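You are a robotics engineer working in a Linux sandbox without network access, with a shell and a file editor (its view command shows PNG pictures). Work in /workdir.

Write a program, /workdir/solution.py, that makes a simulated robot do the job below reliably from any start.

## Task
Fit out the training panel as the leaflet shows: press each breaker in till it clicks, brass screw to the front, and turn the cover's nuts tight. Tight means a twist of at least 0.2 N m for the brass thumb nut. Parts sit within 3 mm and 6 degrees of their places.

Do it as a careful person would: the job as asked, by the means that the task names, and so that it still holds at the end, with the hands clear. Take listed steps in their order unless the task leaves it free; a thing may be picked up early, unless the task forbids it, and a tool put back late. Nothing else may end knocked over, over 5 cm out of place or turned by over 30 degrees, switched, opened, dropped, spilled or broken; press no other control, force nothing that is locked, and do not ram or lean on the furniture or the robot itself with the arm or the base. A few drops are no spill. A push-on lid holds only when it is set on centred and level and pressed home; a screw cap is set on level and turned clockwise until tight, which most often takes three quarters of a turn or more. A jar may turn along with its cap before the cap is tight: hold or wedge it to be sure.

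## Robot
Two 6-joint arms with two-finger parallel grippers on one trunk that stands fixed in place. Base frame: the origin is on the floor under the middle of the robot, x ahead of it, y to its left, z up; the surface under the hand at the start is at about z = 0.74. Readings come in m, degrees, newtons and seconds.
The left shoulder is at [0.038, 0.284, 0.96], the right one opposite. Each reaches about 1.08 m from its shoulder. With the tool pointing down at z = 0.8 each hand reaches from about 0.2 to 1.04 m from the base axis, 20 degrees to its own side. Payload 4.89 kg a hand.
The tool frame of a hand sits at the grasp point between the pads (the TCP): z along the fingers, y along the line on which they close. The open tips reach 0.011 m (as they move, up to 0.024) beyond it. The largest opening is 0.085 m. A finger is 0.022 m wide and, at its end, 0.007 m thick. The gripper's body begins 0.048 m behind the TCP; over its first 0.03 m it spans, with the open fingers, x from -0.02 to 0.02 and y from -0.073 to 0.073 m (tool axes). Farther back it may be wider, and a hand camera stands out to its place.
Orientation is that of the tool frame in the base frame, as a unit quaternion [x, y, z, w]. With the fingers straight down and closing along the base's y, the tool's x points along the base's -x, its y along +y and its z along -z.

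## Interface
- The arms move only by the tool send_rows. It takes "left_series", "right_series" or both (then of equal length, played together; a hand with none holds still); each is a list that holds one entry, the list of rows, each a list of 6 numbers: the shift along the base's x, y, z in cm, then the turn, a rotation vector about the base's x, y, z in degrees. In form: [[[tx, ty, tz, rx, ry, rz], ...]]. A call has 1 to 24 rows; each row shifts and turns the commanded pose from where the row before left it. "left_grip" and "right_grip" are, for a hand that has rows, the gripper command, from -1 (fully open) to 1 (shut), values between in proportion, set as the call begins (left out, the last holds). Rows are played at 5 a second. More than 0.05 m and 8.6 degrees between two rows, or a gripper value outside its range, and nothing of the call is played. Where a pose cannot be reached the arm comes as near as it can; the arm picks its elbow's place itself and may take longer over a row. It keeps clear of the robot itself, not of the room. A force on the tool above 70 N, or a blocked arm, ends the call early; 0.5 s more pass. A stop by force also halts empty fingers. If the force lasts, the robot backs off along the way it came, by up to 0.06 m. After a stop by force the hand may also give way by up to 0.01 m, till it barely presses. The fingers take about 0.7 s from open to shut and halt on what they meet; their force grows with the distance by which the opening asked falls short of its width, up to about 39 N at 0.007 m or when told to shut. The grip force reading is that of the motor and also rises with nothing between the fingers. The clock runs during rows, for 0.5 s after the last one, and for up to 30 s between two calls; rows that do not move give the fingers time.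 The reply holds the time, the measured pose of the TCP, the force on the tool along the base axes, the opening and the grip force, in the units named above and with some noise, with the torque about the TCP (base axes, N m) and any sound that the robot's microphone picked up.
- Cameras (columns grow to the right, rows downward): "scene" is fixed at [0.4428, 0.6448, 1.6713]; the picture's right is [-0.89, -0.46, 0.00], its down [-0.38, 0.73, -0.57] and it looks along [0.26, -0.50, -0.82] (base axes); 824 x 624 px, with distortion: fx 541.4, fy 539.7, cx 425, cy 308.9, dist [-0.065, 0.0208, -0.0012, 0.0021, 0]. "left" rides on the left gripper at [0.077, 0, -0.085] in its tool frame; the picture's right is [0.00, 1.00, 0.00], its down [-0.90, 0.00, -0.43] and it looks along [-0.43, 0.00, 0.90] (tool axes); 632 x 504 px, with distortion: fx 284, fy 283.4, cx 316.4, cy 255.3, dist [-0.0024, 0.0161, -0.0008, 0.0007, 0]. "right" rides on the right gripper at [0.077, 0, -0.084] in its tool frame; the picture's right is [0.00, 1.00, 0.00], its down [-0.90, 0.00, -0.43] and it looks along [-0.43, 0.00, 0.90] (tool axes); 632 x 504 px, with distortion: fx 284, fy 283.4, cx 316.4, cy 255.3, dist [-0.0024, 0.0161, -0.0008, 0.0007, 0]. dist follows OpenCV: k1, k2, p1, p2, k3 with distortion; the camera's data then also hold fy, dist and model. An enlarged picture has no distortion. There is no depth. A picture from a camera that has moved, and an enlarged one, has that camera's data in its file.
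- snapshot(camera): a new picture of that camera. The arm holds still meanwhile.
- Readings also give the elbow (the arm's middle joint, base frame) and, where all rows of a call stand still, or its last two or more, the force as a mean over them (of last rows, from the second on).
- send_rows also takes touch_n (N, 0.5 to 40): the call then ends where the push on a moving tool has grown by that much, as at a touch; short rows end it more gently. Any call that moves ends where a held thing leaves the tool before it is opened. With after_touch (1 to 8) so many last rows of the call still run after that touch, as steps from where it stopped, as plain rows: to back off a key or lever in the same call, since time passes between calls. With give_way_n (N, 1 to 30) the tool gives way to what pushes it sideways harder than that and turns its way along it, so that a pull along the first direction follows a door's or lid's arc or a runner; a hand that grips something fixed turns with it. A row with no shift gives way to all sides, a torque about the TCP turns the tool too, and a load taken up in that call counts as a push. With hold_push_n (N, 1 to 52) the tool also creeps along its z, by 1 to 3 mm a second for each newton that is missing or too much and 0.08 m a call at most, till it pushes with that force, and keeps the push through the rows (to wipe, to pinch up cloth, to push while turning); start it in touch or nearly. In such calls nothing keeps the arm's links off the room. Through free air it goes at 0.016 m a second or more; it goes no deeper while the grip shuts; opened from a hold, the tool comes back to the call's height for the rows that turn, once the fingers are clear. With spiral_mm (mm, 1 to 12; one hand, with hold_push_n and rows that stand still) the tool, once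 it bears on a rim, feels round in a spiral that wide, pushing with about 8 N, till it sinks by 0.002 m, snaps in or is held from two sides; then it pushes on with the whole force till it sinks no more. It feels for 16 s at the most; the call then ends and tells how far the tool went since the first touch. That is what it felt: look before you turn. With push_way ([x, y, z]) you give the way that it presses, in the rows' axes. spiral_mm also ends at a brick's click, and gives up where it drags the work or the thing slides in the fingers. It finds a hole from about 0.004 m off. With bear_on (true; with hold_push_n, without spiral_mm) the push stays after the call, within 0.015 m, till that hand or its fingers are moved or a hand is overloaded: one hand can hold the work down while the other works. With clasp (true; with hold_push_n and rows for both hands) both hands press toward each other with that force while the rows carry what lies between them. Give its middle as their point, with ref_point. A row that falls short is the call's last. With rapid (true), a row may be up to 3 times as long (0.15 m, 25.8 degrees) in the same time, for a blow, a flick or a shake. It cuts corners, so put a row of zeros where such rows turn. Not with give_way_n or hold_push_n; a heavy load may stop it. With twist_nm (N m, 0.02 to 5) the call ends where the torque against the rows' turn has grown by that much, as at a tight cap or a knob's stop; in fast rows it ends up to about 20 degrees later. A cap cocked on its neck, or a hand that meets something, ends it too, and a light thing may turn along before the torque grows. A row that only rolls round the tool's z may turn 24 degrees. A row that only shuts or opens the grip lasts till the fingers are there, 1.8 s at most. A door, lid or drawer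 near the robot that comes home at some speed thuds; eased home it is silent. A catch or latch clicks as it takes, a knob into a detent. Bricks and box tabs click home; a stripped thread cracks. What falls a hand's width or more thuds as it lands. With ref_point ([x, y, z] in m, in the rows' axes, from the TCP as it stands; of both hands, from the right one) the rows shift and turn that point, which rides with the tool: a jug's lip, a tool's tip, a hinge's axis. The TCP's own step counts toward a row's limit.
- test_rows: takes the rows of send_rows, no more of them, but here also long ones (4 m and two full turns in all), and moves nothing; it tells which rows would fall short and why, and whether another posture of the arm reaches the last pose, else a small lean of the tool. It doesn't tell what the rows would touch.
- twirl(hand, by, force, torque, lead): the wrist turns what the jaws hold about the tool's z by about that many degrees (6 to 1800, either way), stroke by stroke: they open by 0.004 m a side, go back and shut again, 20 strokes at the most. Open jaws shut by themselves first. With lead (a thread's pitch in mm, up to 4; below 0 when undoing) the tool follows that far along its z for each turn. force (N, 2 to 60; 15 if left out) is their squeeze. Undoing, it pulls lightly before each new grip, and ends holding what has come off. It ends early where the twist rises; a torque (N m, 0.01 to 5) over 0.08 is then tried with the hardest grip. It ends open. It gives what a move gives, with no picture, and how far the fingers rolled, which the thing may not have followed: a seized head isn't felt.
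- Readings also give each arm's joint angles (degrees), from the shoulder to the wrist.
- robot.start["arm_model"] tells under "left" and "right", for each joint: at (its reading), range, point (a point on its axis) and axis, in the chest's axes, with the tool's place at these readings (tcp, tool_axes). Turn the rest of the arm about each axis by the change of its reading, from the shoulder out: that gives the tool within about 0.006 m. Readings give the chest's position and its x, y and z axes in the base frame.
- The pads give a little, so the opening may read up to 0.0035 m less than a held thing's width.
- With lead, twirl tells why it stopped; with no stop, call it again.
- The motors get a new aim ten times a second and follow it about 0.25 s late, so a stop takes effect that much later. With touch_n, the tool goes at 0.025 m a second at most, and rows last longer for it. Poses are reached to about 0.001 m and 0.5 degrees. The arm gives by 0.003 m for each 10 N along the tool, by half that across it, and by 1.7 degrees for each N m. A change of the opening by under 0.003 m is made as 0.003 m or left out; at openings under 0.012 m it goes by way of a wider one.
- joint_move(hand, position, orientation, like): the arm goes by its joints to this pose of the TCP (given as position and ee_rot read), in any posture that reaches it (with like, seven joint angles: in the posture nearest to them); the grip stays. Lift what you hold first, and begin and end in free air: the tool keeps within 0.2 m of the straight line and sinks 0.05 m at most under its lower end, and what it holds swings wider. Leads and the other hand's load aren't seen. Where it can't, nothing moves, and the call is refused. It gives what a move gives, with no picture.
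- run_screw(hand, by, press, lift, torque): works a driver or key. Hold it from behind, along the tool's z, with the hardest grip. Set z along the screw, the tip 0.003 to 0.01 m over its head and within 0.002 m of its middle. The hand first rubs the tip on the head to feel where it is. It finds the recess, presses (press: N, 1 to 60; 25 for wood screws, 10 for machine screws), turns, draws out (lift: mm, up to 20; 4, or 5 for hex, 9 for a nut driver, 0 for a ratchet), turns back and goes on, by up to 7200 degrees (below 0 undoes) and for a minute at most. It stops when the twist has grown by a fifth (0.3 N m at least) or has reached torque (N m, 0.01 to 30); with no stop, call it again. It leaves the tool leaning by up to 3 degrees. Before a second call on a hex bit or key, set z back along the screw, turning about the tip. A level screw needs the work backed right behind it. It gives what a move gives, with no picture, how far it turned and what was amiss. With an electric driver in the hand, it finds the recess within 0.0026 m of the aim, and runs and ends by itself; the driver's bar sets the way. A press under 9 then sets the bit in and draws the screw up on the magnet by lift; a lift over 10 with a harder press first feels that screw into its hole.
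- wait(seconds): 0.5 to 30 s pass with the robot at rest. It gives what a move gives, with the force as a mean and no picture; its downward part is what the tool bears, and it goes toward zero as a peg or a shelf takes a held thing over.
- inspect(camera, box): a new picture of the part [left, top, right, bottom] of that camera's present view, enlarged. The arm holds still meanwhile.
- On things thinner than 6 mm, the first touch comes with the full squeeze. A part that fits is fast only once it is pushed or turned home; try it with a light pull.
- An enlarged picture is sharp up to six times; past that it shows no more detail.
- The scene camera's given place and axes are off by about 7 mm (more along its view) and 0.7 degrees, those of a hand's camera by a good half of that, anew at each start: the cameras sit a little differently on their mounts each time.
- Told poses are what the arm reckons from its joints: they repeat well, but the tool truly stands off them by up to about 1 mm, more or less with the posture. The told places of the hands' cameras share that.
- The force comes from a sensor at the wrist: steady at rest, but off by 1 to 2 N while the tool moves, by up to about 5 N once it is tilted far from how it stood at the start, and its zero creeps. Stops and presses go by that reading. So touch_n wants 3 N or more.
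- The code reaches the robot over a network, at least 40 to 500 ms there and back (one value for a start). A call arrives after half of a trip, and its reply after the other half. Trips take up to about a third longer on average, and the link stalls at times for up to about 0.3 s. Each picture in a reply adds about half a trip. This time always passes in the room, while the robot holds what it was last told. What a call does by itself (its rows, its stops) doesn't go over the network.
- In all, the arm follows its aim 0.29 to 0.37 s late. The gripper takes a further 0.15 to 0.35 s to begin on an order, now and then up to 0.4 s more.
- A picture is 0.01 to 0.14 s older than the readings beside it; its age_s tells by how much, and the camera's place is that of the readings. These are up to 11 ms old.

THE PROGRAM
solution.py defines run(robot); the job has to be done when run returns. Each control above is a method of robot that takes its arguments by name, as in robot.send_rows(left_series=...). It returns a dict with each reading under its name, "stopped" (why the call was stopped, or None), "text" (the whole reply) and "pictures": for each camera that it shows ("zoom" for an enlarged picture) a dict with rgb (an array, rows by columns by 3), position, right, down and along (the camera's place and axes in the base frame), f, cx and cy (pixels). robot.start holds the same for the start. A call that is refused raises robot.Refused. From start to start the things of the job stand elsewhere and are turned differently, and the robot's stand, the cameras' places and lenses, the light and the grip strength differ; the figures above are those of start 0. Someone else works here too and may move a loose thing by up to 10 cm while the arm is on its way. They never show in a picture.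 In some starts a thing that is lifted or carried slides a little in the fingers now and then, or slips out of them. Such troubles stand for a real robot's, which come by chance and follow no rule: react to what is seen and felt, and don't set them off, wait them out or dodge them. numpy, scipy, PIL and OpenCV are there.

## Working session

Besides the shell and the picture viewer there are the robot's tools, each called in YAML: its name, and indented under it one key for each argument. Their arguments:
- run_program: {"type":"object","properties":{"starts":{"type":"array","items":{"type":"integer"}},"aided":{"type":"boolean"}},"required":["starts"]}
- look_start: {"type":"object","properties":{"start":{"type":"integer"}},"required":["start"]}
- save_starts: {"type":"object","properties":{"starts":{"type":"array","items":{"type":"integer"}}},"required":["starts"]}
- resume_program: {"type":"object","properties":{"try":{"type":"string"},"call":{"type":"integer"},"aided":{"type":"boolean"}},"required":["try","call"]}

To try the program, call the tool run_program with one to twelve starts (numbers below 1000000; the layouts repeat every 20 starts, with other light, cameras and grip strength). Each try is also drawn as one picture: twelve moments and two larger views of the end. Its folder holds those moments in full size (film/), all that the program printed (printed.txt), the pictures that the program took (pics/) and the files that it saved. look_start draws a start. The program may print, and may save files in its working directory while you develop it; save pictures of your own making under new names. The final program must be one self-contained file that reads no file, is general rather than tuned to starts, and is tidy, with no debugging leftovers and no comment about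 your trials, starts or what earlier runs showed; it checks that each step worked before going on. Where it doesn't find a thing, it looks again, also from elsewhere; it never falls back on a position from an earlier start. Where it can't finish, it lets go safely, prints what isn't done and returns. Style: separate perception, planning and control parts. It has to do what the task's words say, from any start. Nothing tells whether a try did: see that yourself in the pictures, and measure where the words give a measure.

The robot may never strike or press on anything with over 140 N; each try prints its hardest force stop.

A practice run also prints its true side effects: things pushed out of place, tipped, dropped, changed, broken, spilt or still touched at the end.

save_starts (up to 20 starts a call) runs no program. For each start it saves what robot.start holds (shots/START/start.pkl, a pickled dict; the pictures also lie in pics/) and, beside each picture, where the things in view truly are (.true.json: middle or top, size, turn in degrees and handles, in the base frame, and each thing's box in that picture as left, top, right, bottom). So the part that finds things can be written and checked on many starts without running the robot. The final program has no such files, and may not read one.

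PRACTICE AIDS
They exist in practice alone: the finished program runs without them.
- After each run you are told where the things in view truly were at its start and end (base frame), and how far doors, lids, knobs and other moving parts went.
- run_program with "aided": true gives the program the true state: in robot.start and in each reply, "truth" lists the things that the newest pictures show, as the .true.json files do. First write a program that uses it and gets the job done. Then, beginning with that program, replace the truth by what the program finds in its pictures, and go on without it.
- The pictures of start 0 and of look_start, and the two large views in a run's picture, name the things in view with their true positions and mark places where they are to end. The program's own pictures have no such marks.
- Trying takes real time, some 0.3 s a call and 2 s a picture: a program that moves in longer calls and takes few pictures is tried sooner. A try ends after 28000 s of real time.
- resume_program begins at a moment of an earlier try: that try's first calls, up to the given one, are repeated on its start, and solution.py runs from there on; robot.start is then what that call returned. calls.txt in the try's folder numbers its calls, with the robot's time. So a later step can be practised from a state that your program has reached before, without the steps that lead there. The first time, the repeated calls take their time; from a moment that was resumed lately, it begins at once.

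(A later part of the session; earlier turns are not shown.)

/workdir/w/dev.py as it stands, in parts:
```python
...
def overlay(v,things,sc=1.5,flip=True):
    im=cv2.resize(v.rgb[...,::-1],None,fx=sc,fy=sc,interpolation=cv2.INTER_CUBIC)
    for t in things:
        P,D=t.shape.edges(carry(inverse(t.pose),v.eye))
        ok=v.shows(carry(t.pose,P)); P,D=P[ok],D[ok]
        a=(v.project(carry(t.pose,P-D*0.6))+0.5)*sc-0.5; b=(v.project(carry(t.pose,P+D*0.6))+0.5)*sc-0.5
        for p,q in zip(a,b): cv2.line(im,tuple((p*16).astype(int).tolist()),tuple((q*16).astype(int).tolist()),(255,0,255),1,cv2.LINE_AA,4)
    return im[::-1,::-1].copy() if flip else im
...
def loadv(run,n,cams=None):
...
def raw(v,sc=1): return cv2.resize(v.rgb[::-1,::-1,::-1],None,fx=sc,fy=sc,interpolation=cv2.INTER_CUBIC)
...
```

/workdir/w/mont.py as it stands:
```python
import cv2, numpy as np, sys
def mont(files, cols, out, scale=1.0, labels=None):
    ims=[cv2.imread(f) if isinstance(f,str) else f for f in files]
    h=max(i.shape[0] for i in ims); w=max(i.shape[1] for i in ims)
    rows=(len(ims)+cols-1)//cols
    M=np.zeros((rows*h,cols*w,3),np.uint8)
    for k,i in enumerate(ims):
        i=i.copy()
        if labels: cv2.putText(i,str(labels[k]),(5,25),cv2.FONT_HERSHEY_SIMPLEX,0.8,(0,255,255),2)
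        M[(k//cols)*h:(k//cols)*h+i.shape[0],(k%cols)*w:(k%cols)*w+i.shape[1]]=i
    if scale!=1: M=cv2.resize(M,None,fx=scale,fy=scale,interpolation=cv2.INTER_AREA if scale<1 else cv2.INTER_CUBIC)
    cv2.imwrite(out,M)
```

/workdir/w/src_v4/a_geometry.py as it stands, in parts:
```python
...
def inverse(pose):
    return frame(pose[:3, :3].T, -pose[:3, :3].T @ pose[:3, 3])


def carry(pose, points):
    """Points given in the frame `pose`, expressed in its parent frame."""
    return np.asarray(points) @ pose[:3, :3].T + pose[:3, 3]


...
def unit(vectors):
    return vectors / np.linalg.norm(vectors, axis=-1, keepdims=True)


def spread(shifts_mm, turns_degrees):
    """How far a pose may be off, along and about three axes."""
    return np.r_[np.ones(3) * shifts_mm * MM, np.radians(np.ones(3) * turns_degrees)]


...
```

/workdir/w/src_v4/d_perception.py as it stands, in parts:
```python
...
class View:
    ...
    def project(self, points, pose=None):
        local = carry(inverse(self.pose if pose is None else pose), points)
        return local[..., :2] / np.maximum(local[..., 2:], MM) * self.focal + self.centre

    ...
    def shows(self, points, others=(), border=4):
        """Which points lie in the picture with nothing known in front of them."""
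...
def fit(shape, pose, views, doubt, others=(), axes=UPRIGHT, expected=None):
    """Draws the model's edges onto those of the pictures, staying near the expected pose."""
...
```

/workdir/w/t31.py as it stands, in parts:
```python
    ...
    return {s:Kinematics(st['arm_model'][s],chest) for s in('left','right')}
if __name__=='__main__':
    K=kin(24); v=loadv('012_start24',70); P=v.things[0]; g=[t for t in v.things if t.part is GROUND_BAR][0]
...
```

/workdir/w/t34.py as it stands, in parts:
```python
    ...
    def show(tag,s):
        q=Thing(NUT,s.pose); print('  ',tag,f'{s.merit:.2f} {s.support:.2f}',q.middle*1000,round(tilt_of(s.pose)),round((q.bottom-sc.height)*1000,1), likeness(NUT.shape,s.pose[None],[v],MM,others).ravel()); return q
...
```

```bash
cd /workdir && grep -n "" runs/013_start47/log.txt | sed -n '/ 94  249.5/,/ 260 /p' | cut -c1-260 | head -190
```

```text
129:  94  249.5 MISHAP ('the main breaker slipped from the grip',)
130:  94  249.5     r send_ 17 {} at [-113.3  -13.   178. ] F [ 0.1 -0.5  0.7] w 13.9 ['thud'] stopped in row 16 (right hand): the held thing left the tool; the commanded pose is now the measured one 
131:  95  251.4     r send_ 1 {'right_grip': -0.27} at [-113.4  -12.9  178. ] F [ 0.4 -0.4  0.6] w 54.1   
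132:  96  254.4     r send_ 10 {} at [-113.6  -13.2  263. ] F [ 0.3 -0.3 -0.2] w 54.1   
133:  97  257.2     r send_ 9 {'right_grip': -1.0} at [-168.6 -283.5  348.9] F [ 0.5 -0.3 -0.1] w 85.3   
134:  98  257.2   view 31
135:  99  260.2     r send_ 8 {'right_grip': -1.0} at [  81.6 -299.5  349.2] F [-0.1 -0.2  0.4] w 85.3   
136: 100  260.2   view 32
137: 101  263.2     r send_ 8 {'right_grip': -1.0} at [ 98.1 -29.1 350.2] F [ 0.2 -0.9  0.5] w 85.3   
138: 102  263.2   view 33
139: 103  266.2     r send_ 8 {'right_grip': -1.0} at [-152.1  -13.9  349.6] F [ 0.8 -0.7  0.7] w 85.3   
140: 104  266.2   view 34
141: 105  270.4     r send_ 14 {} at [-251.2 -490.   320.1] F [ 0.1 -0.2  0.6] w 85.3   
142: 106  272.9     l send_ 4 {'left_grip': -1.0} at [-124.3  454.4  348.7] F [-0.7  0.1 -0.8] w 85.3   
143: 107  272.9   view 35
144: 108  275.9     l send_ 8 {'left_grip': -1.0} at [125.  440.7 349. ] F [-1.3 -0.3 -0.7] w 85.3   
145: 109  275.9   view 36
146: 110  278.9     l send_ 8 {'left_grip': -1.0} at [109.4 169.9 350.3] F [-0.5 -0.2 -0.6] w 85.3   
147: 111  278.9   view 37
148: 112  281.9     l send_ 8 {'left_grip': -1.0} at [-139.8  185.8  349.5] F [-0.3  0.  -0.4] w 85.3   
149: 113  281.9   view 38
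150: 114  286.5     l send_ 11 {} at [-188.6  548.   319.7] F [-0.8 -0.8 -0.3] w 85.3   
151: 115  290.3     r send_ 14 {'right_grip': -1.0} at [-91.  -13.6 218. ] F [-0.2 -0.5  0.4] w 85.3   
152: 116  290.3   view 39
153: 117  294.1     r send_ 12 {'right_grip': -1.0} at [-113.2  -15.9  219.9] F [ 0.  -0.8  0.6] w 85.3   
154: 118  294.1   view 40
155: 118  294.1 detect cover 4.0s [(0.86, [707.0, 340.0, 775.0], -174, 0)]
156: 118  294.1 detect red breaker 8.6s [(0.78, [643.0, -241.0, 784.0], -96, 0), (0.72, [626.0, -397.0, 783.0], -97, 0), (0.66, [637.0, -293.0, 783.0], -96, 0)]
157: 118  294.1 detect blue breaker 6.5s [(0.7, [620.0, -449.0, 783.0], -97, 0), (0.69, [747.0, -405.0, 779.0], -96, 0), (0.59, [753.0, -348.0, 780.0], -97, 0)]
158: 118  294.1 detect yellow breaker 5.6s [(0.87, [740.0, -461.0, 779.0], -96, 0), (0.79, [632.0, -345.0, 783.0], -97, 0)]
159: 118  294.1 detect thumb nut 6.7s [(0.92, [755.0, 211.0, 762.0], -7, 0), (0.9, [824.0, 218.0, 762.0], -1, 0)]
160: 118  294.1 detect main breaker 49.2s [(0.73, [543.0, -161.0, 778.0], 1, 90)]
161: 118  294.1 MOVE ('right', 'main breaker', array([ 543.3, -160.6,  778.1]), 'tilt', 90, 'grip', 53.0, 'lean', 45, 'relay', array([ 500. , -200. ,  741.2]))
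162: 119  330.3     r send_ 24 {'right_grip': -0.6} at [-108.  -214.3  114.3] F [0.4 0.2 1.5] w 68.0   
163: 120  331.7     r send_ 2 {'right_grip': -0.6} at [-108.  -214.3  109.9] F [ 0.6 -0.5  1.4] w 68.0   
164: 121  331.7   view 41
165: 121  331.7   locate main breaker merit 0.73 share 1.00 moved [ 0.1 -0.6 -1.4] [-1.5  0.3 -0.1]
166: 122  334.0     r send_ 3 {} at [-109.7 -203.8   99.8] F [ 0.2 -1.2  1.5] w 68.0   
167: 123  337.2     r send_ 11 {'touch_n': 7} at [-107.2 -168.3   65. ] F [ 0.  -0.9  1.8] w 68.0   
168: 124  339.3     r send_ 5 {'touch_n': 7} at [-106.  -154.9   51. ] F [-0.1 -0.8  1.7] w 68.0   
169: 125  341.7     r send_ 1 {'right_grip': 1.0} at [-106.1 -154.9   51. ] F [-0.4 -0.8  1.8] w 52.7   
170: 126  344.3     r send_ 8 {} at [-106.6 -154.8  152.1] F [-0.3 -0.5 -1.2] w 52.7   
171: 127  349.1     r send_ 19 {} at [-157.2 -161.5  149.5] F [ 1.4  2.3 -2.4] w 52.7   
172: 128  349.1   view 42
173: 128  349.1   held main breaker support 0.91 share 0.96 moved [-1.1 -0.1  0.9] [-0.2 -1.   0. ]
174: 129  351.2     r send_ 3 {} at [-158.9 -161.3  134.7] F [ 1.4  2.5 -2.8] w 52.7   
175: 130  355.3     r send_ 16 {'touch_n': 7} at [-158.9 -161.2   61.2] F [ 1.1  2.5 -2.3] w 52.7   
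176: 131  358.0     r send_ 13 {'touch_n': 5} at [-159.  -160.8   49.1] F [ 1.   2.3 -3.1] w 52.7  stopped in row 9 (right hand): the force on the tool changed by as much as was asked; the commanded pose now lies on the row's line, as far along as t 
177: 132  359.6     r send_ 1 {'right_grip': -0.6} at [-158.8 -160.9   49.1] F [1.  3.  0.1] w 68.3   
178: 133  362.5     r send_ 10 {} at [-185.2 -106.8  109.2] F [ 1.   2.6 -0.7] w 68.3   
179: 133  362.5 MOVE ('left', 'main breaker', array([ 499.2, -200.2,  774.7]), 'tilt', 1, 'grip', 42, 'lean', 1, 'seat', array([-126. ,    0. ,    9.5]))
180: 134  367.0     r send_ 17 {} at [-250.  -490.4  320.5] F [-0.1  0.  -0.1] w 68.3   
181: 135  372.0     l send_ 20 {'left_grip': -0.34} at [-153.8 -173.   154.3] F [-1.   0.5 -0.2] w 57.1   
182: 136  372.0   view 43
183: 136  372.0   locate main breaker merit 0.83 share 1.00 moved [-0.9  0.5 -1. ] [ 1.2  0.4 -0.1]
184: 137  374.3     l send_ 3 {} at [-152.5 -174.5  138.6] F [-1.4 -0.5 -0.3] w 57.1   
185: 138  377.6     l send_ 12 {'touch_n': 7} at [-153.5 -174.8   87.4] F [-0.6  0.2 -0.2] w 57.1   
186: 139  379.0     l send_ 2 {} at [-153.7 -174.6   88.6] F [-0.5  0.1 -0.5] w 57.1   
187: 140  381.2     l send_ 6 {'touch_n': 7} at [-152.7 -173.9   67.5] F [-1.4 -0.1 -0.2] w 57.1   
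188: 141  383.6     l send_ 1 {'left_grip': 1.0} at [-152.7 -174.    67.8] F [-1.5 -0.6 -0.2] w 42.2   
189: 142  386.2     l send_ 8 {} at [-152.7 -174.   169.2] F [-0.7 -0.3 -3.5] w 42.2   
190: 143  388.7     l send_ 8 {} at [-125.7    0.   178.7] F [-0.7 -0.7 -3.1] w 42.2   
191: 144  388.7   view 44
192: 144  388.7   held main breaker support 0.90 share 0.80 moved [-0.   0.1 -0.5] [-0.8 -0.4 -0.2]
193: 144  388.7   locate panel merit 0.72 share 0.39 moved [-0.3 -0.6 -0. ] [-0. -0.  0.]
194: 145  390.8     l send_ 2 {} at [-125.7    0.4  176.9] F [-0.5 -0.8 -2.9] w 42.2   
195: 146  394.9     l send_ 16 {'touch_n': 7} at [-126.     0.7  102.1] F [-1.  -0.5 -2.8] w 42.2   
196: 147  394.9   view 45
197: 147  394.9   held main breaker support 0.87 share 0.80 moved [ 0.  0. -0.] [-0.4  0.  -0.2]
198: 147  394.9   locate panel merit 0.76 share 0.32 moved [-0.2 -0.5 -0.3] [ 0. -0. -0.]
199: 148  398.2     l send_ 2 {} at [-125.2    0.5  101.9] F [-0.8  0.  -2.8] w 42.2   
200: 149  400.2 MISHAP ('the main breaker slipped from the grip',)
201: 149  400.2     l send_ 16 {'touch_n': 6} at [-125.5    2.8  100.1] F [-3.5  8.7  9.8] w 7.1  stopped in row 5 (left hand): the held thing left the tool; the commanded pose is now the measured one 
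202: 150  402.4     l send_ 1 {'left_grip': -0.27} at [-125.6    2.9  100.1] F [-0.9 -0.1 -0.4] w 54.1   
203: 151  405.4     l send_ 10 {} at [-125.9    0.5  180.4] F [-0.7 -0.3 -0.7] w 54.1   
204: 152  409.6     l send_ 16 {} at [-187.8  549.3  319.7] F [-0.9 -0.6 -0.1] w 54.1   
205: 153  411.9     r send_ 6 {'right_grip': -1.0} at [ -93.1 -386.7  369.8] F [-0.4 -1.   0.5] w 85.3   
206: 154  411.9   view 46
207: 155  414.9     r send_ 8 {'right_grip': -1.0} at [ 155.3 -402.2  369.4] F [-0.2 -0.4  0.8] w 85.3   
208: 156  414.9   view 47
209: 157  418.1     r send_ 8 {'right_grip': -1.0} at [ 172.5 -133.2  370.5] F [ 0.5 -0.6  0.2] w 85.3   
210: 158  418.1   view 48
211: 159  421.1     r send_ 8 {'right_grip': -1.0} at [ -77.6 -117.3  369.7] F [ 0.8 -0.1  0.3] w 85.3   
212: 160  421.1   view 49
213: 161  424.9     r send_ 12 {} at [-249.3 -488.4  321.2] F [0.6 0.  0.5] w 85.3   
214: 162  427.4     l send_ 8 {'left_grip': -1.0} at [-49.3 351.  370.1] F [-1.2  0.2 -0.7] w 85.3   
215: 163  427.4   view 50
216: 164  430.4     l send_ 8 {'left_grip': -1.0} at [199.8 336.4 368.8] F [-0.6 -0.4 -0.2] w 85.3   
217: 165  430.4   view 51
218: 166  434.1     l send_ 11 {'left_grip': -1.0} at [-65.5  81.6 370.5] F [-0.6  0.2 -0.6] w 85.3   
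219: 167  434.1   view 52
220: 168  438.9     l send_ 14 {} at [-187.6  549.4  319.7] F [-0.7 -0.1 -0.8] w 85.3   
221: 169  442.9     r send_ 15 {'right_grip': -1.0} at [-104.2    1.1  218.2] F [-0.2 -0.6  0. ] w 85.3   
222: 170  442.9   view 53
223: 171  446.6     r send_ 12 {'right_grip': -1.0} at [-125.8   -1.   219.5] F [ 0.3 -0.5  0.8] w 85.3   
224: 172  446.6   view 54
225: 173  450.5     r send_ 12 {'right_grip': -1.0} at [-131.1 -174.2  218.8] F [-0.4  0.5  0.2] w 85.3   
226: 174  450.5   view 55
227: 175  454.3     r send_ 12 {'right_grip': -1.0} at [-153.1 -176.1  219.7] F [ 0.3 -0.2  0.5] w 85.3   
228: 176  454.3   view 56
229: 176  454.3 detect cover 3.3s [(0.93, [707.0, 340.0, 775.0], 6, 0)]
230: 176  454.3 detect red breaker 11.1s [(0.75, [643.0, -241.0, 785.0], -97, 0), (0.72, [637.0, -293.0, 785.0], -96, 0), (0.67, [625.0, -397.0, 784.0], -97, 0)]
231: 176  454.3 detect blue breaker 8.9s [(0.63, [752.0, -348.0, 785.0], -96, 0), (0.65, [620.0, -448.0, 784.0], -97, 0), (0.58, [745.0, -403.0, 785.0], -96, 0)]
232: 176  454.3 detect yellow breaker 6.9s [(0.79, [631.0, -345.0, 784.0], -97, 0), (0.77, [739.0, -459.0, 784.0], -96, 0)]
233: 176  454.3 detect thumb nut 5.1s [(0.92, [827.0, 215.0, 749.0], -4, 0), (0.88, [755.0, 211.0, 761.0], 0, 0)]
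234: 176  454.3 detect main breaker 54.0s [(0.42, [523.0, -46.0, 820.0], -87, 90)]
235: 176  454.3 MOVE ('left', 'main breaker', array([522.8, -46. , 820.2]), 'tilt', 90, 'grip', 53.0, 'lean', 0, 'relay', array([383. , -50.6, 779.2]))
236: 177  488.0     r send_ 12 {} at [-250.1 -489.1  319.5] F [ 0.4 -0.3  0.1] w 85.3   
237: 178  492.2     l send_ 16 {'left_grip': -0.6} at [-115.2  -21.   184.3] F [-1.3  0.3 -0.4] w 68.0   
238: 179  492.2   view 57
239: 179  492.2   locate main breaker merit 0.82 share 1.00 moved [-11.2   9.4   5.7] [-3.7 -2.3  0. ]
240: 180  494.6     l send_ 4 {} at [-127.4   -5.6  175.3] F [-1.  -0.2 -0.9] w 68.0   
241: 181  498.0     l send_ 12 {'touch_n': 7} at [-126.    -8.3  124.4] F [-0.8 -0.1  0. ] w 68.0   
242: 182  499.9     l send_ 5 {'touch_n': 7} at [-125.7  -10.2  105. ] F [-1.  -0.6 -0.9] w 68.0   
243: 183  502.1     l send_ 1 {'left_grip': 1.0} at [-125.7  -10.3  105.1] F [-0.9 -0.1 -0.9] w 0.0   
244: 183  502.1 MISHAP ('the fingers did not close on the main breaker',)
245: 184  504.0     l send_ 1 {'left_grip': -0.6} at [-125.7  -10.3  105.1] F [-1.1 -0.2 -1.1] w 68.0   
246: 185  507.0     l send_ 10 {} at [-128.1   -4.8  189.3] F [-0.8 -0.5 -0.9] w 68.0   
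247: 186  511.1     l send_ 16 {} at [-188.6  550.6  320. ] F [-0.8 -0.4 -0.7] w 68.0   
248: 187  513.5     r send_ 7 {'right_grip': -1.0} at [-129.8 -334.3  420.4] F [ 0.3 -0.7  0.3] w 85.3   
249: 188  513.5   view 58
250: 189  516.5     r send_ 8 {'right_grip': -1.0} at [ 119.2 -349.8  419.1] F [-0.2 -0.4  0.6] w 85.3   
251: 190  516.5   view 59
252: 191  520.2     r send_ 11 {'right_grip': -1.0} at [-114.5  -65.6  420.5] F [ 0.1 -0.7  0.5] w 85.3   
253: 192  520.2   view 60
254: 193  524.2     r send_ 13 {} at [-249.1 -488.7  319.9] F [0.4 0.3 0.4] w 85.3   
255: 194  526.6     l send_ 7 {'left_grip': -1.0} at [-86.3 403.8 418.9] F [-1.1 -0.1 -1. ] w 84.7   
256: 195  526.6   view 61
257: 196  529.5     l send_ 8 {'left_grip': -1.0} at [163.1 389.  419.4] F [-1.  -0.5 -0.2] w 84.7   
258: 197  529.5   view 62
259: 198  532.6     l send_ 8 {'left_grip': -1.0} at [147.  119.5 420.1] F [-1.1 -0.1 -0.2] w 84.7   
260: 199  532.6   view 63
261: 200  535.5     l send_ 8 {'left_grip': -1.0} at [-102.5  134.   419.4] F [-1.   0.  -1.1] w 84.7   
262: 201  535.5   view 64
263: 202  539.9     l send_ 12 {} at [-187.8  550.   319.2] F [-0.8 -0.5 -0.5] w 84.7   
264: 203  543.7     r send_ 14 {'right_grip': -1.0} at [-107.5  -12.5  218.4] F [ 0.  -0.3  0. ] w 85.3   
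265: 204  543.7   view 65
266: 205  547.5     r send_ 12 {'right_grip': -1.0} at [-129.4  -14.2  219.4] F [ 0.2 -0.5  0.3] w 85.3   
267: 206  547.5   view 66
268: 207  551.2     r send_ 12 {'right_grip': -1.0} at [-131.5 -175.7  219. ] F [-0.2  0.4  0.1] w 85.3   
269: 208  551.2   view 67
270: 209  555.0     r send_ 12 {'right_grip': -1.0} at [-153.2 -175.   219.8] F [0.2 0.2 0.5] w 85.3   
271: 210  555.0   view 68
272: 210  555.0 detect cover 2.4s [(0.95, [707.0, 340.0, 776.0], 6, 0)]
273: 210  555.0 detect red breaker 9.6s [(0.73, [643.0, -241.0, 784.0], -96, 0), (0.68, [637.0, -293.0, 784.0], -97, 0), (0.62, [625.0, -396.0, 786.0], -96, 0)]
274: 210  555.0 detect blue breaker 12.6s [(0.64, [745.0, -404.0, 784.0], -96, 0), (0.62, [752.0, -348.0, 784.0], -96, 0), (0.59, [620.0, -448.0, 783.0], -97, 0)]
275: 210  555.0 detect yellow breaker 9.3s [(0.85, [739.0, -460.0, 784.0], -97, 0), (0.75, [631.0, -345.0, 783.0], -97, 0)]
276: 210  555.0 detect thumb nut 6.9s [(0.9, [825.0, 218.0, 761.0], -1, 0), (0.88, [755.0, 211.0, 760.0], 5, 0)]
277: 210  555.0 detect main breaker 60.6s [(0.48, [524.0, -41.0, 809.0], -87, 90)]
278: 210  555.0 MOVE ('right', 'main breaker', array([524. , -40.9, 808.7]), 'tilt', 90, 'grip', 53.0, 'lean', 0, 'relay', array([ 383. , -109.4,  779.2]))
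279: 211  588.8     r send_ 12 {'right_grip': -0.6} at [-113.5  -16.4  172. ] F [ 0.5 -0.7  0.7] w 68.3   
280: 212  588.8   view 69
281: 212  588.8   locate main breaker merit 0.62 share 1.00 moved [0.2 6.5 0.9] [-5.3 -0.  -0. ]
282: 212  588.8 detect main breaker 6.7s [(0.78, [591.0, -27.0, 826.0], 92, 92)]
283: 212  588.8   locate main breaker merit 0.58 share 1.00 moved [0.4 7.8 0.4] [-7.6 -0.1 -0.4]
284: 212  588.8   locate main breaker merit 0.62 share 1.00 moved [-7.3  7.7  1.5] [-3.8 -5.6 -1. ]
285: 212  588.8   locate main breaker merit 0.45 share 0.96 moved [-5.6  6.6 -7.2] [-3.2 -3.5  0.7]
286: 212  588.8   locate main breaker merit 0.58 share 1.00 moved [ 1.4  6.1 -2.4] [-14.3   0.4   0.4]
287: 212  588.8   locate main breaker merit 0.46 share 1.00 moved [ 3.8 13.2 -3.9] [-7.6  1.4  5.7]
288: 212  588.8   locate main breaker merit 0.64 share 1.00 moved [ 2.1  6.2 -3.6] [-5.9 -1.9  0.1]
289: 212  588.8   locate main breaker merit 0.57 share 1.00 moved [5.7 7.  4. ] [-6.9  0.7  0.1]
290: 212  588.8   locate main breaker merit 0.64 share 1.00 moved [-1.4  6.4  1. ] [ 2.9 -4.2 -0.2]
291: 212  588.8   locate main breaker merit 0.52 share 1.00 moved [ 1.7  7.4 -2.3] [11.  -3.5 -0.3]
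292: 212  588.8   locate main breaker merit 0.61 share 1.00 moved [-2.1  7.5  2.8] [5.4 2.2 0.7]
293: 212  588.8   locate main breaker merit 0.47 share 1.00 moved [-3.3  8.   7.1] [ 4.9  0.3 -1.5]
294: 212  588.8   locate main breaker merit 0.67 share 1.00 moved [-4.1  6.8  6.6] [ 3.7  2.8 -1. ]
295: 212  588.8   locate main breaker merit 0.62 share 1.00 moved [-3.1  7.9  6.2] [11.3  5.3 -0.2]
296: 212  588.8   locate main breaker merit 0.55 share 1.00 moved [-0.2  7.8  0.9] [-4.8  3.   0.4]
297: 212  588.8   locate main breaker merit 0.55 share 1.00 moved [0.5 7.1 2.7] [-2.7  9.2 -1.7]
298: 212  588.8   locate main breaker merit 0.50 share 1.00 moved [-0.7 10.6  1.8] [-6.8  0.  -0. ]
299: 212  588.8   locate main breaker merit 0.61 share 1.00 moved [-2.  11.6  6.4] [-6.1  2.3  4.6]
300: 212  588.8   locate main breaker merit 0.68 share 1.00 moved [-0.1  0.1  0.3] [ 0.2  0.  -0. ]
301: 212  588.8   locate main breaker merit 0.81 share 0.67 moved [-0.5  0.   0.9] [-0.  -0.2  0. ]
302: 212  588.8   locate main breaker merit 0.75 share 0.62 moved [-0.5 -1.6  1. ] [-13.4  -0.1  -1.8]
303: 212  588.8   locate main breaker merit 0.63 share 0.66 moved [-2.7  4.7  4.5] [-11.4  -0.9   7. ]
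304: 212  588.8   locate main breaker merit 0.75 share 0.59 moved [ 1.2 -0.5 -0.3] [-6.9 -4.7  0.5]
305: 212  588.8   locate main breaker merit 0.57 share 0.42 moved [-0.5  0.8  2.1] [-8.3  3.5  1.7]
306: 212  588.8   locate main breaker merit 0.81 share 0.66 moved [1.  0.  0.1] [-0.3 -8.5 -0.3]
307: 212  588.8   locate main breaker merit 0.83 share 0.40 moved [0.9 0.  2. ] [2.  3.4 0. ]
308: 212  588.8   locate main breaker merit 0.79 share 0.53 moved [-0.6  0.3 -0.2] [6.9 0.4 0.5]
309: 212  588.8   locate main breaker merit 0.70 share 0.46 moved [ 2.6 -1.6  0.1] [14.1  5.5 -6.9]
310: 212  588.8   locate main breaker merit 0.83 share 0.55 moved [-0.6  0.6  3.2] [10.7  3.2  1.1]
311: 212  588.8   locate main breaker merit 0.59 share 0.56 moved [0.8 0.9 0.3] [16.9  1.3 -3.3]
312: 212  588.8   locate main breaker merit 0.78 share 0.55 moved [-2.1  0.8  5.8] [ 7.3 10.7 -0.1]
313: 212  588.8   locate main breaker merit 0.60 share 0.40 moved [ 1.8 11.4 -2.8] [  0.  -16.   -0.9]
314: 212  588.8   locate main breaker merit 0.75 share 0.65 moved [-6.1 -0.5 -6.9] [-0.5 -8.5  2.9]
315: 212  588.8   locate main breaker merit 0.75 share 0.52 moved [ 2.7 -1.7 -2.9] [-1.1 -7.7  1. ]
316: 212  588.8   locate main breaker merit 0.75 share 0.64 moved [-3.3 -0.   1. ] [-8.2  1.  -0.1]
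317: 212  588.8   locate main breaker merit 0.68 share 0.64 moved [-7.2  4.7 -6.5] [-0.8  1.9  0.2]
318: 212  588.8   locate main breaker merit 0.81 share 0.39 moved [ 0.1  0.3 -0.3] [0.1 0.1 0.1]
```

```bash
cd /workdir/w && cat > show.py <<'E'
from dev import *
# show.py run:view[:o] ...
ims=[]
for a in sys.argv[1:]:
    R,n,*o=a.split(':'); R=R if 'start' in R else R.replace('_','_start'); v=loadv(R,int(n))
    im=overlay(v,[t for t in v.things if t.part.name!='panel'],1) if o else raw(v)
    cv2.putText(im,a,(5,20),0,0.6,(0,0,255),2); ims.append(cv2.resize(im,(632,504)))
while len(ims)%3: ims.append(ims[0]*0)
cv2.imwrite('o.png',np.vstack([np.hstack(ims[k:k+3]) for k in range(0,len(ims),3)]))
E
grep -n "view\|MISHAP" ../runs/013_start52/log.txt | sed -n '45,75p' | cut -c1-100 | tr '\n' ';'; python3 show.py 013_43:50 013_43:51 013_43:62 013_47:53 013_47:54 013_47:57
```

```text
177: 130  348.5   view 43;183: 134  356.8   view 44;192: 141  373.8   view 45;199: 144  381.7   view 46;211: 152  401.8   view 47;216: 155  409.5   view 48;224: 161  422.7   view 49;231: 164  430.6   view 50;237: 169  442.0 MISHAP ('the blue breaker slipped from the grip',);240: 171  445.8   view 51;242: 173  448.7   view 52;244: 175  451.6   view 53;246: 177  454.5   view 54;249: 180  460.8   view 55;251: 182  463.7   view 56;253: 184  467.2   view 57;255: 186  471.3   view 58;257: 188  475.0   view 59;260: 191  481.4   view 60;262: 193  485.1   view 61;270: 195  517.5   view 62;281: 203  537.5   view 63;286: 206  544.7   view 64;295: 213  560.5   view 65;302: 216  568.3   view 66;313: 223  584.2   view 67;318: 226  592.2   view 68;327: 233  607.0   view 69;334: 236  614.9   view 70;343: 243  634.7 MISHAP ('the blue breaker slipped from the grip',);348: 247  643.3   view 71;
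```

View /workdir/w/o.png

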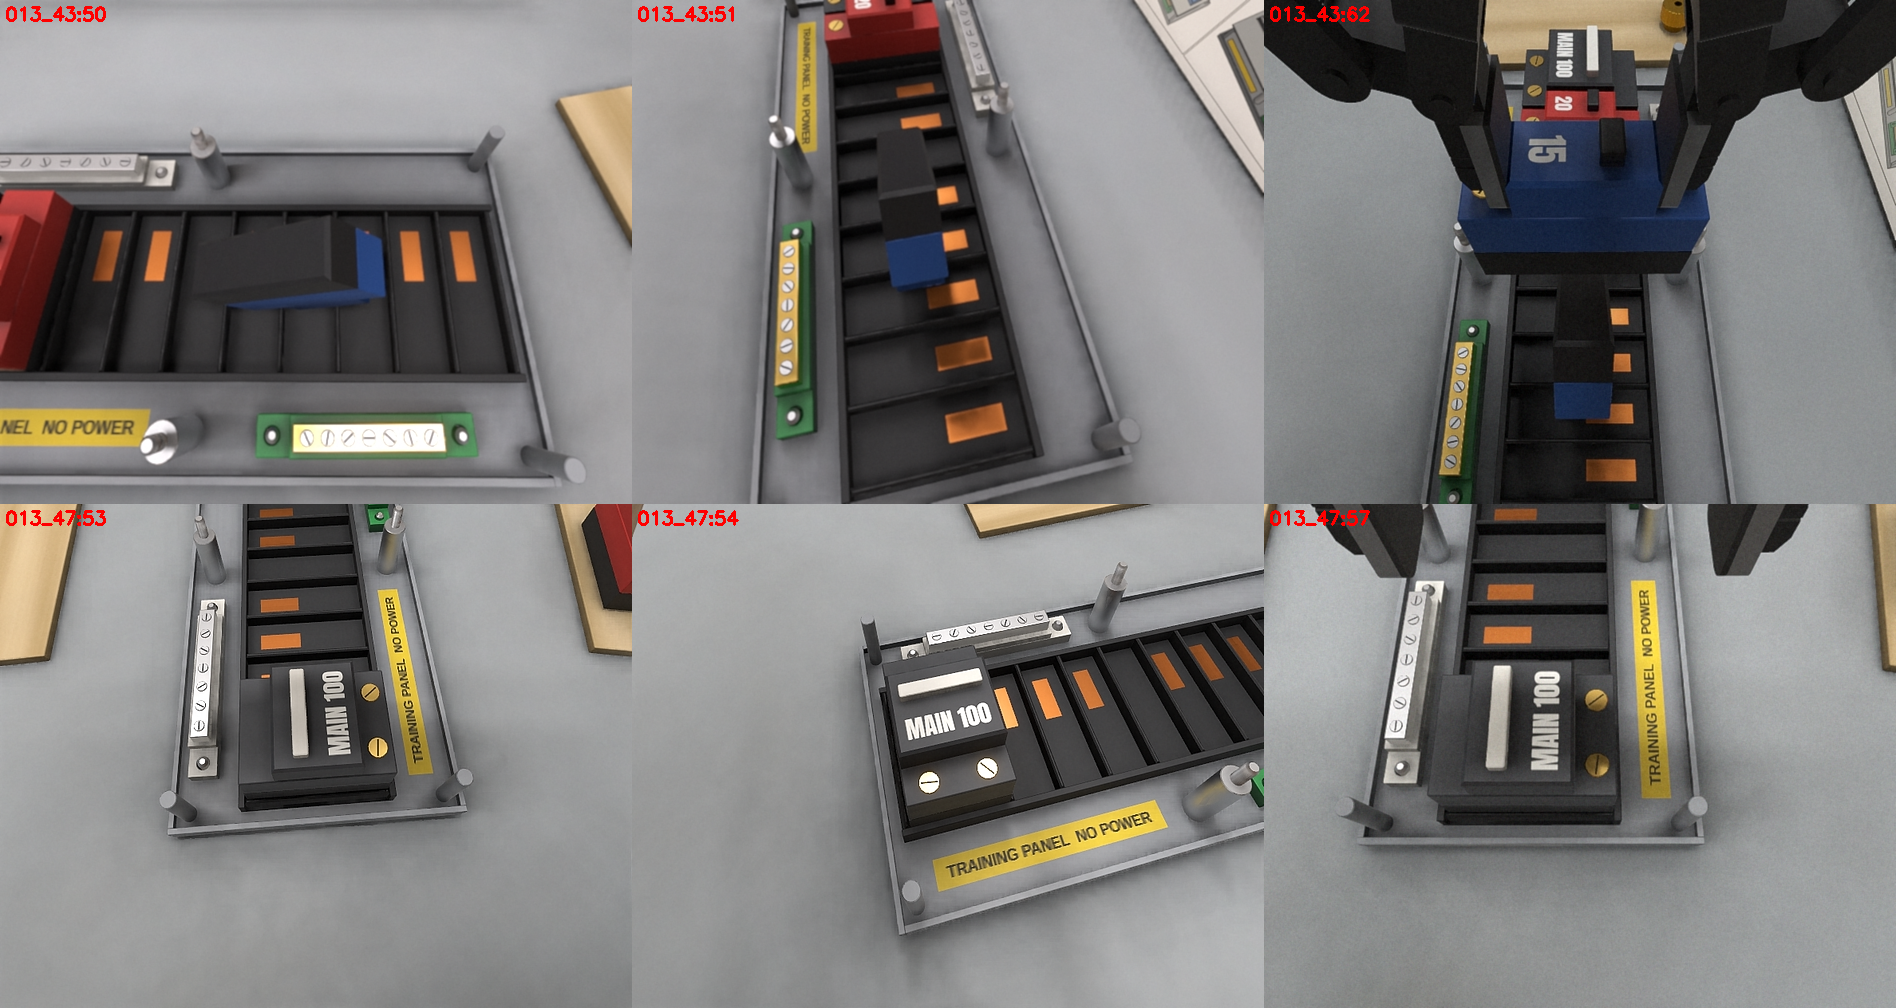

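```bash
cd /workdir/w && sed -n '343,400p' ../runs/013_start52/log.txt | grep -v send_ | cut -c1-250; for s in 44 52 47; do grep "detect.*breaker\|detect.*bar" ../runs/013_start$s/log.txt | grep -v ", 0)\]$" | cut -c1-200; done; python3 show.py 013_52:79 013_52:80 013_52:83
```

```text
 243  634.7 MISHAP ('the blue breaker slipped from the grip',)
 247  643.3   view 71
 249  646.2   view 72
 251  649.8   view 73
 254  656.0   view 74
 256  658.9   view 75
 258  661.8   view 76
 260  664.8   view 77
 262  669.0   view 78
 264  672.7   view 79
 266  676.4   view 80
 268  680.1   view 81
 268  680.1 detect cover 3.3s [(0.88, [655.0, 444.0, 774.0], 6, 0)]
 268  680.1 detect red breaker 7.3s [(0.75, [583.0, -151.0, 783.0], -90, 0), (0.74, [583.0, -204.0, 783.0], -90, 0)]
 268  680.1 detect yellow breaker 4.1s [(0.83, [703.0, -357.0, 784.0], -90, 0)]
 268  680.1 detect thumb nut 5.5s [(0.87, [703.0, 314.0, 759.0], -3, 0), (0.86, [772.0, 321.0, 759.0], -15, 0)]
 268  680.1 detect blue breaker 32.3s [(0.64, [583.0, -359.0, 783.0], -91, 0), (0.42, [599.0, 62.0, 784.0], -96, 94)]
 268  680.1 MOVE ('right', 'blue breaker', array([ 583.1, -359.5,  783.4]), 'tilt', 0, 'grip', 42, 'lean', 0, 'seat', array([28. ,  0. ,  9.5]))
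 271  717.7   view 82
 271  717.7   locate blue breaker merit 0.84 share 1.00 moved [-0.5  0.1 -1.1] [ 0.3 -0.4  0.4]
 280  738.6   view 83
 280  738.6   held blue breaker support 0.86 share 0.83 moved [-0.4  0.1  0.2] [ 0.5 -0.9 -0.1]
 280  738.6   locate panel merit 0.65 share 0.46 moved [0.3 0.4 0.2] [-0.   0.   0.1]
 283  746.9 MISHAP ('the right hand met something on its way',)
 287  756.9   view 84
 287  756.9   held blue breaker support 0.81 share 0.83 moved [-0.1  0.1  0.3] [ 0.1 -0.4  0.2]
  48   99.6 detect ground bar 10.2s [(0.49, [651.0, 203.0, 759.0], 161, 13)]
 261  573.7 detect red breaker 6.3s [(0.75, [651.0, -155.0, 752.0], 115, 90)]
 268  680.1 detect blue breaker 32.3s [(0.64, [583.0, -359.0, 783.0], -91, 0), (0.42, [599.0, 62.0, 784.0], -96, 94)]
 118  294.1 detect main breaker 49.2s [(0.73, [543.0, -161.0, 778.0], 1, 90)]
 176  454.3 detect main breaker 54.0s [(0.42, [523.0, -46.0, 820.0], -87, 90)]
 210  555.0 detect main breaker 60.6s [(0.48, [524.0, -41.0, 809.0], -87, 90)]
 212  588.8 detect main breaker 6.7s [(0.78, [591.0, -27.0, 826.0], 92, 92)]
 247  665.0 detect main breaker 122.0s [(0.51, [515.0, -29.0, 783.0], 3, 98)]
 249  697.4 detect main breaker 8.4s [(0.84, [525.0, -35.0, 822.0], 3, 87)]
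 252  735.9 detect main breaker 10.2s [(0.87, [623.0, 1.0, 810.0], -87, 88)]
 255  758.8 detect main breaker 2.7s [(0.6, [534.0, -11.0, 793.0], 22, 90)]
 257  784.2 detect main breaker 6.7s [(0.77, [589.0, -16.0, 832.0], 95, 89)]
```

View /workdir/w/o.png

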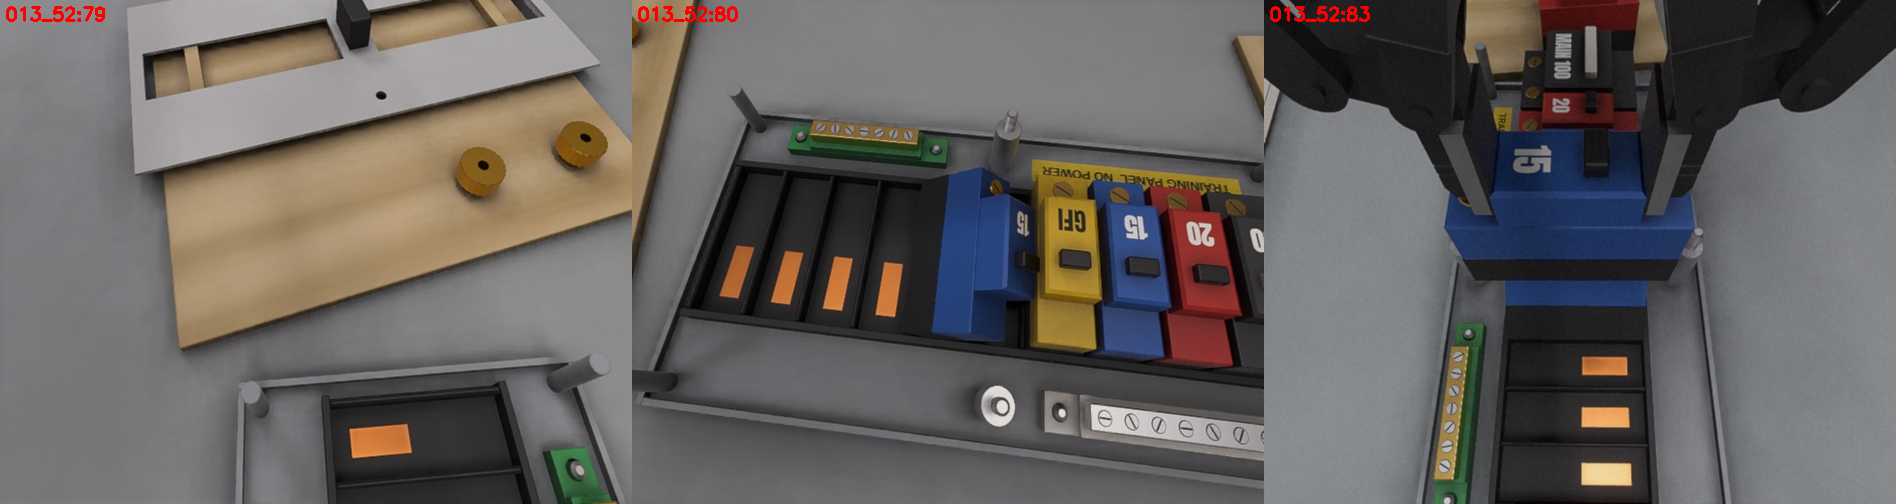

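```bash
cd /workdir; cd w && cat > t36.py <<'E'
from dev import *
import copy
def bare(view, things):
    known=np.zeros((*view.size[::-1],2),np.float32)
    for thing in things:
        pose=fit(thing.shape,thing.pose,[view],spread(1,0.2),[o for o in things if o is not thing]).pose
        points,steps=thing.shape.edges(carry(inverse(pose),view.eye))
        shown=view.shows(carry(pose,points),[o for o in things if o is not thing])
        a,b=(view.project(carry(pose,points[shown]+s*steps[shown])) for s in (-1.5,1.5))
        d=unit(b-a+1e-9); dirs=np.c_[d[:,1]**2-d[:,0]**2,-2*d[:,0]*d[:,1]]
        for p,q,c in zip(np.int32(a.round()),np.int32(b.round()),dirs): cv2.line(known,tuple(map(int,p)),tuple(map(int,q)),tuple(c),4)
    v=copy.copy(view); v.__class__=Bare
    e=view.edges
    v.masked=e*((e*known).sum(2)<=0.7*np.linalg.norm(e,axis=2))[...,None]
    return v
class Bare(View):
    @property
    def edges(s): return s.masked
def case(R,ns,survey):
    V=[loadv(R,n) for n in ns]; T=V[-1].things
    return V,[loadv(R,n) for n in survey],T
if __name__=='__main__':
    ims=[]
    for R,ns in (('013_start43',(50,51)),('013_start47',(53,54)),('013_start52',(80,81))):
        V,_,T=case(R,ns,())
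        for v in V:
            t=time.time(); b=bare(v,T); print(time.time()-t)
            im=np.dstack([np.linalg.norm(b.edges,axis=2)]*2+[np.linalg.norm(v.edges,axis=2)])
            ims.append(np.uint8(255*im.clip(0,1))[::-1,::-1])
    cv2.imwrite('o.png',np.vstack([np.hstack(ims[k::2]) for k in range(2)]))
E
python3 t36.py
```

```text
1.1996843814849854
0.42357683181762695
0.9244983196258545
0.2312180995941162
1.3801722526550293
0.2908143997192383
```

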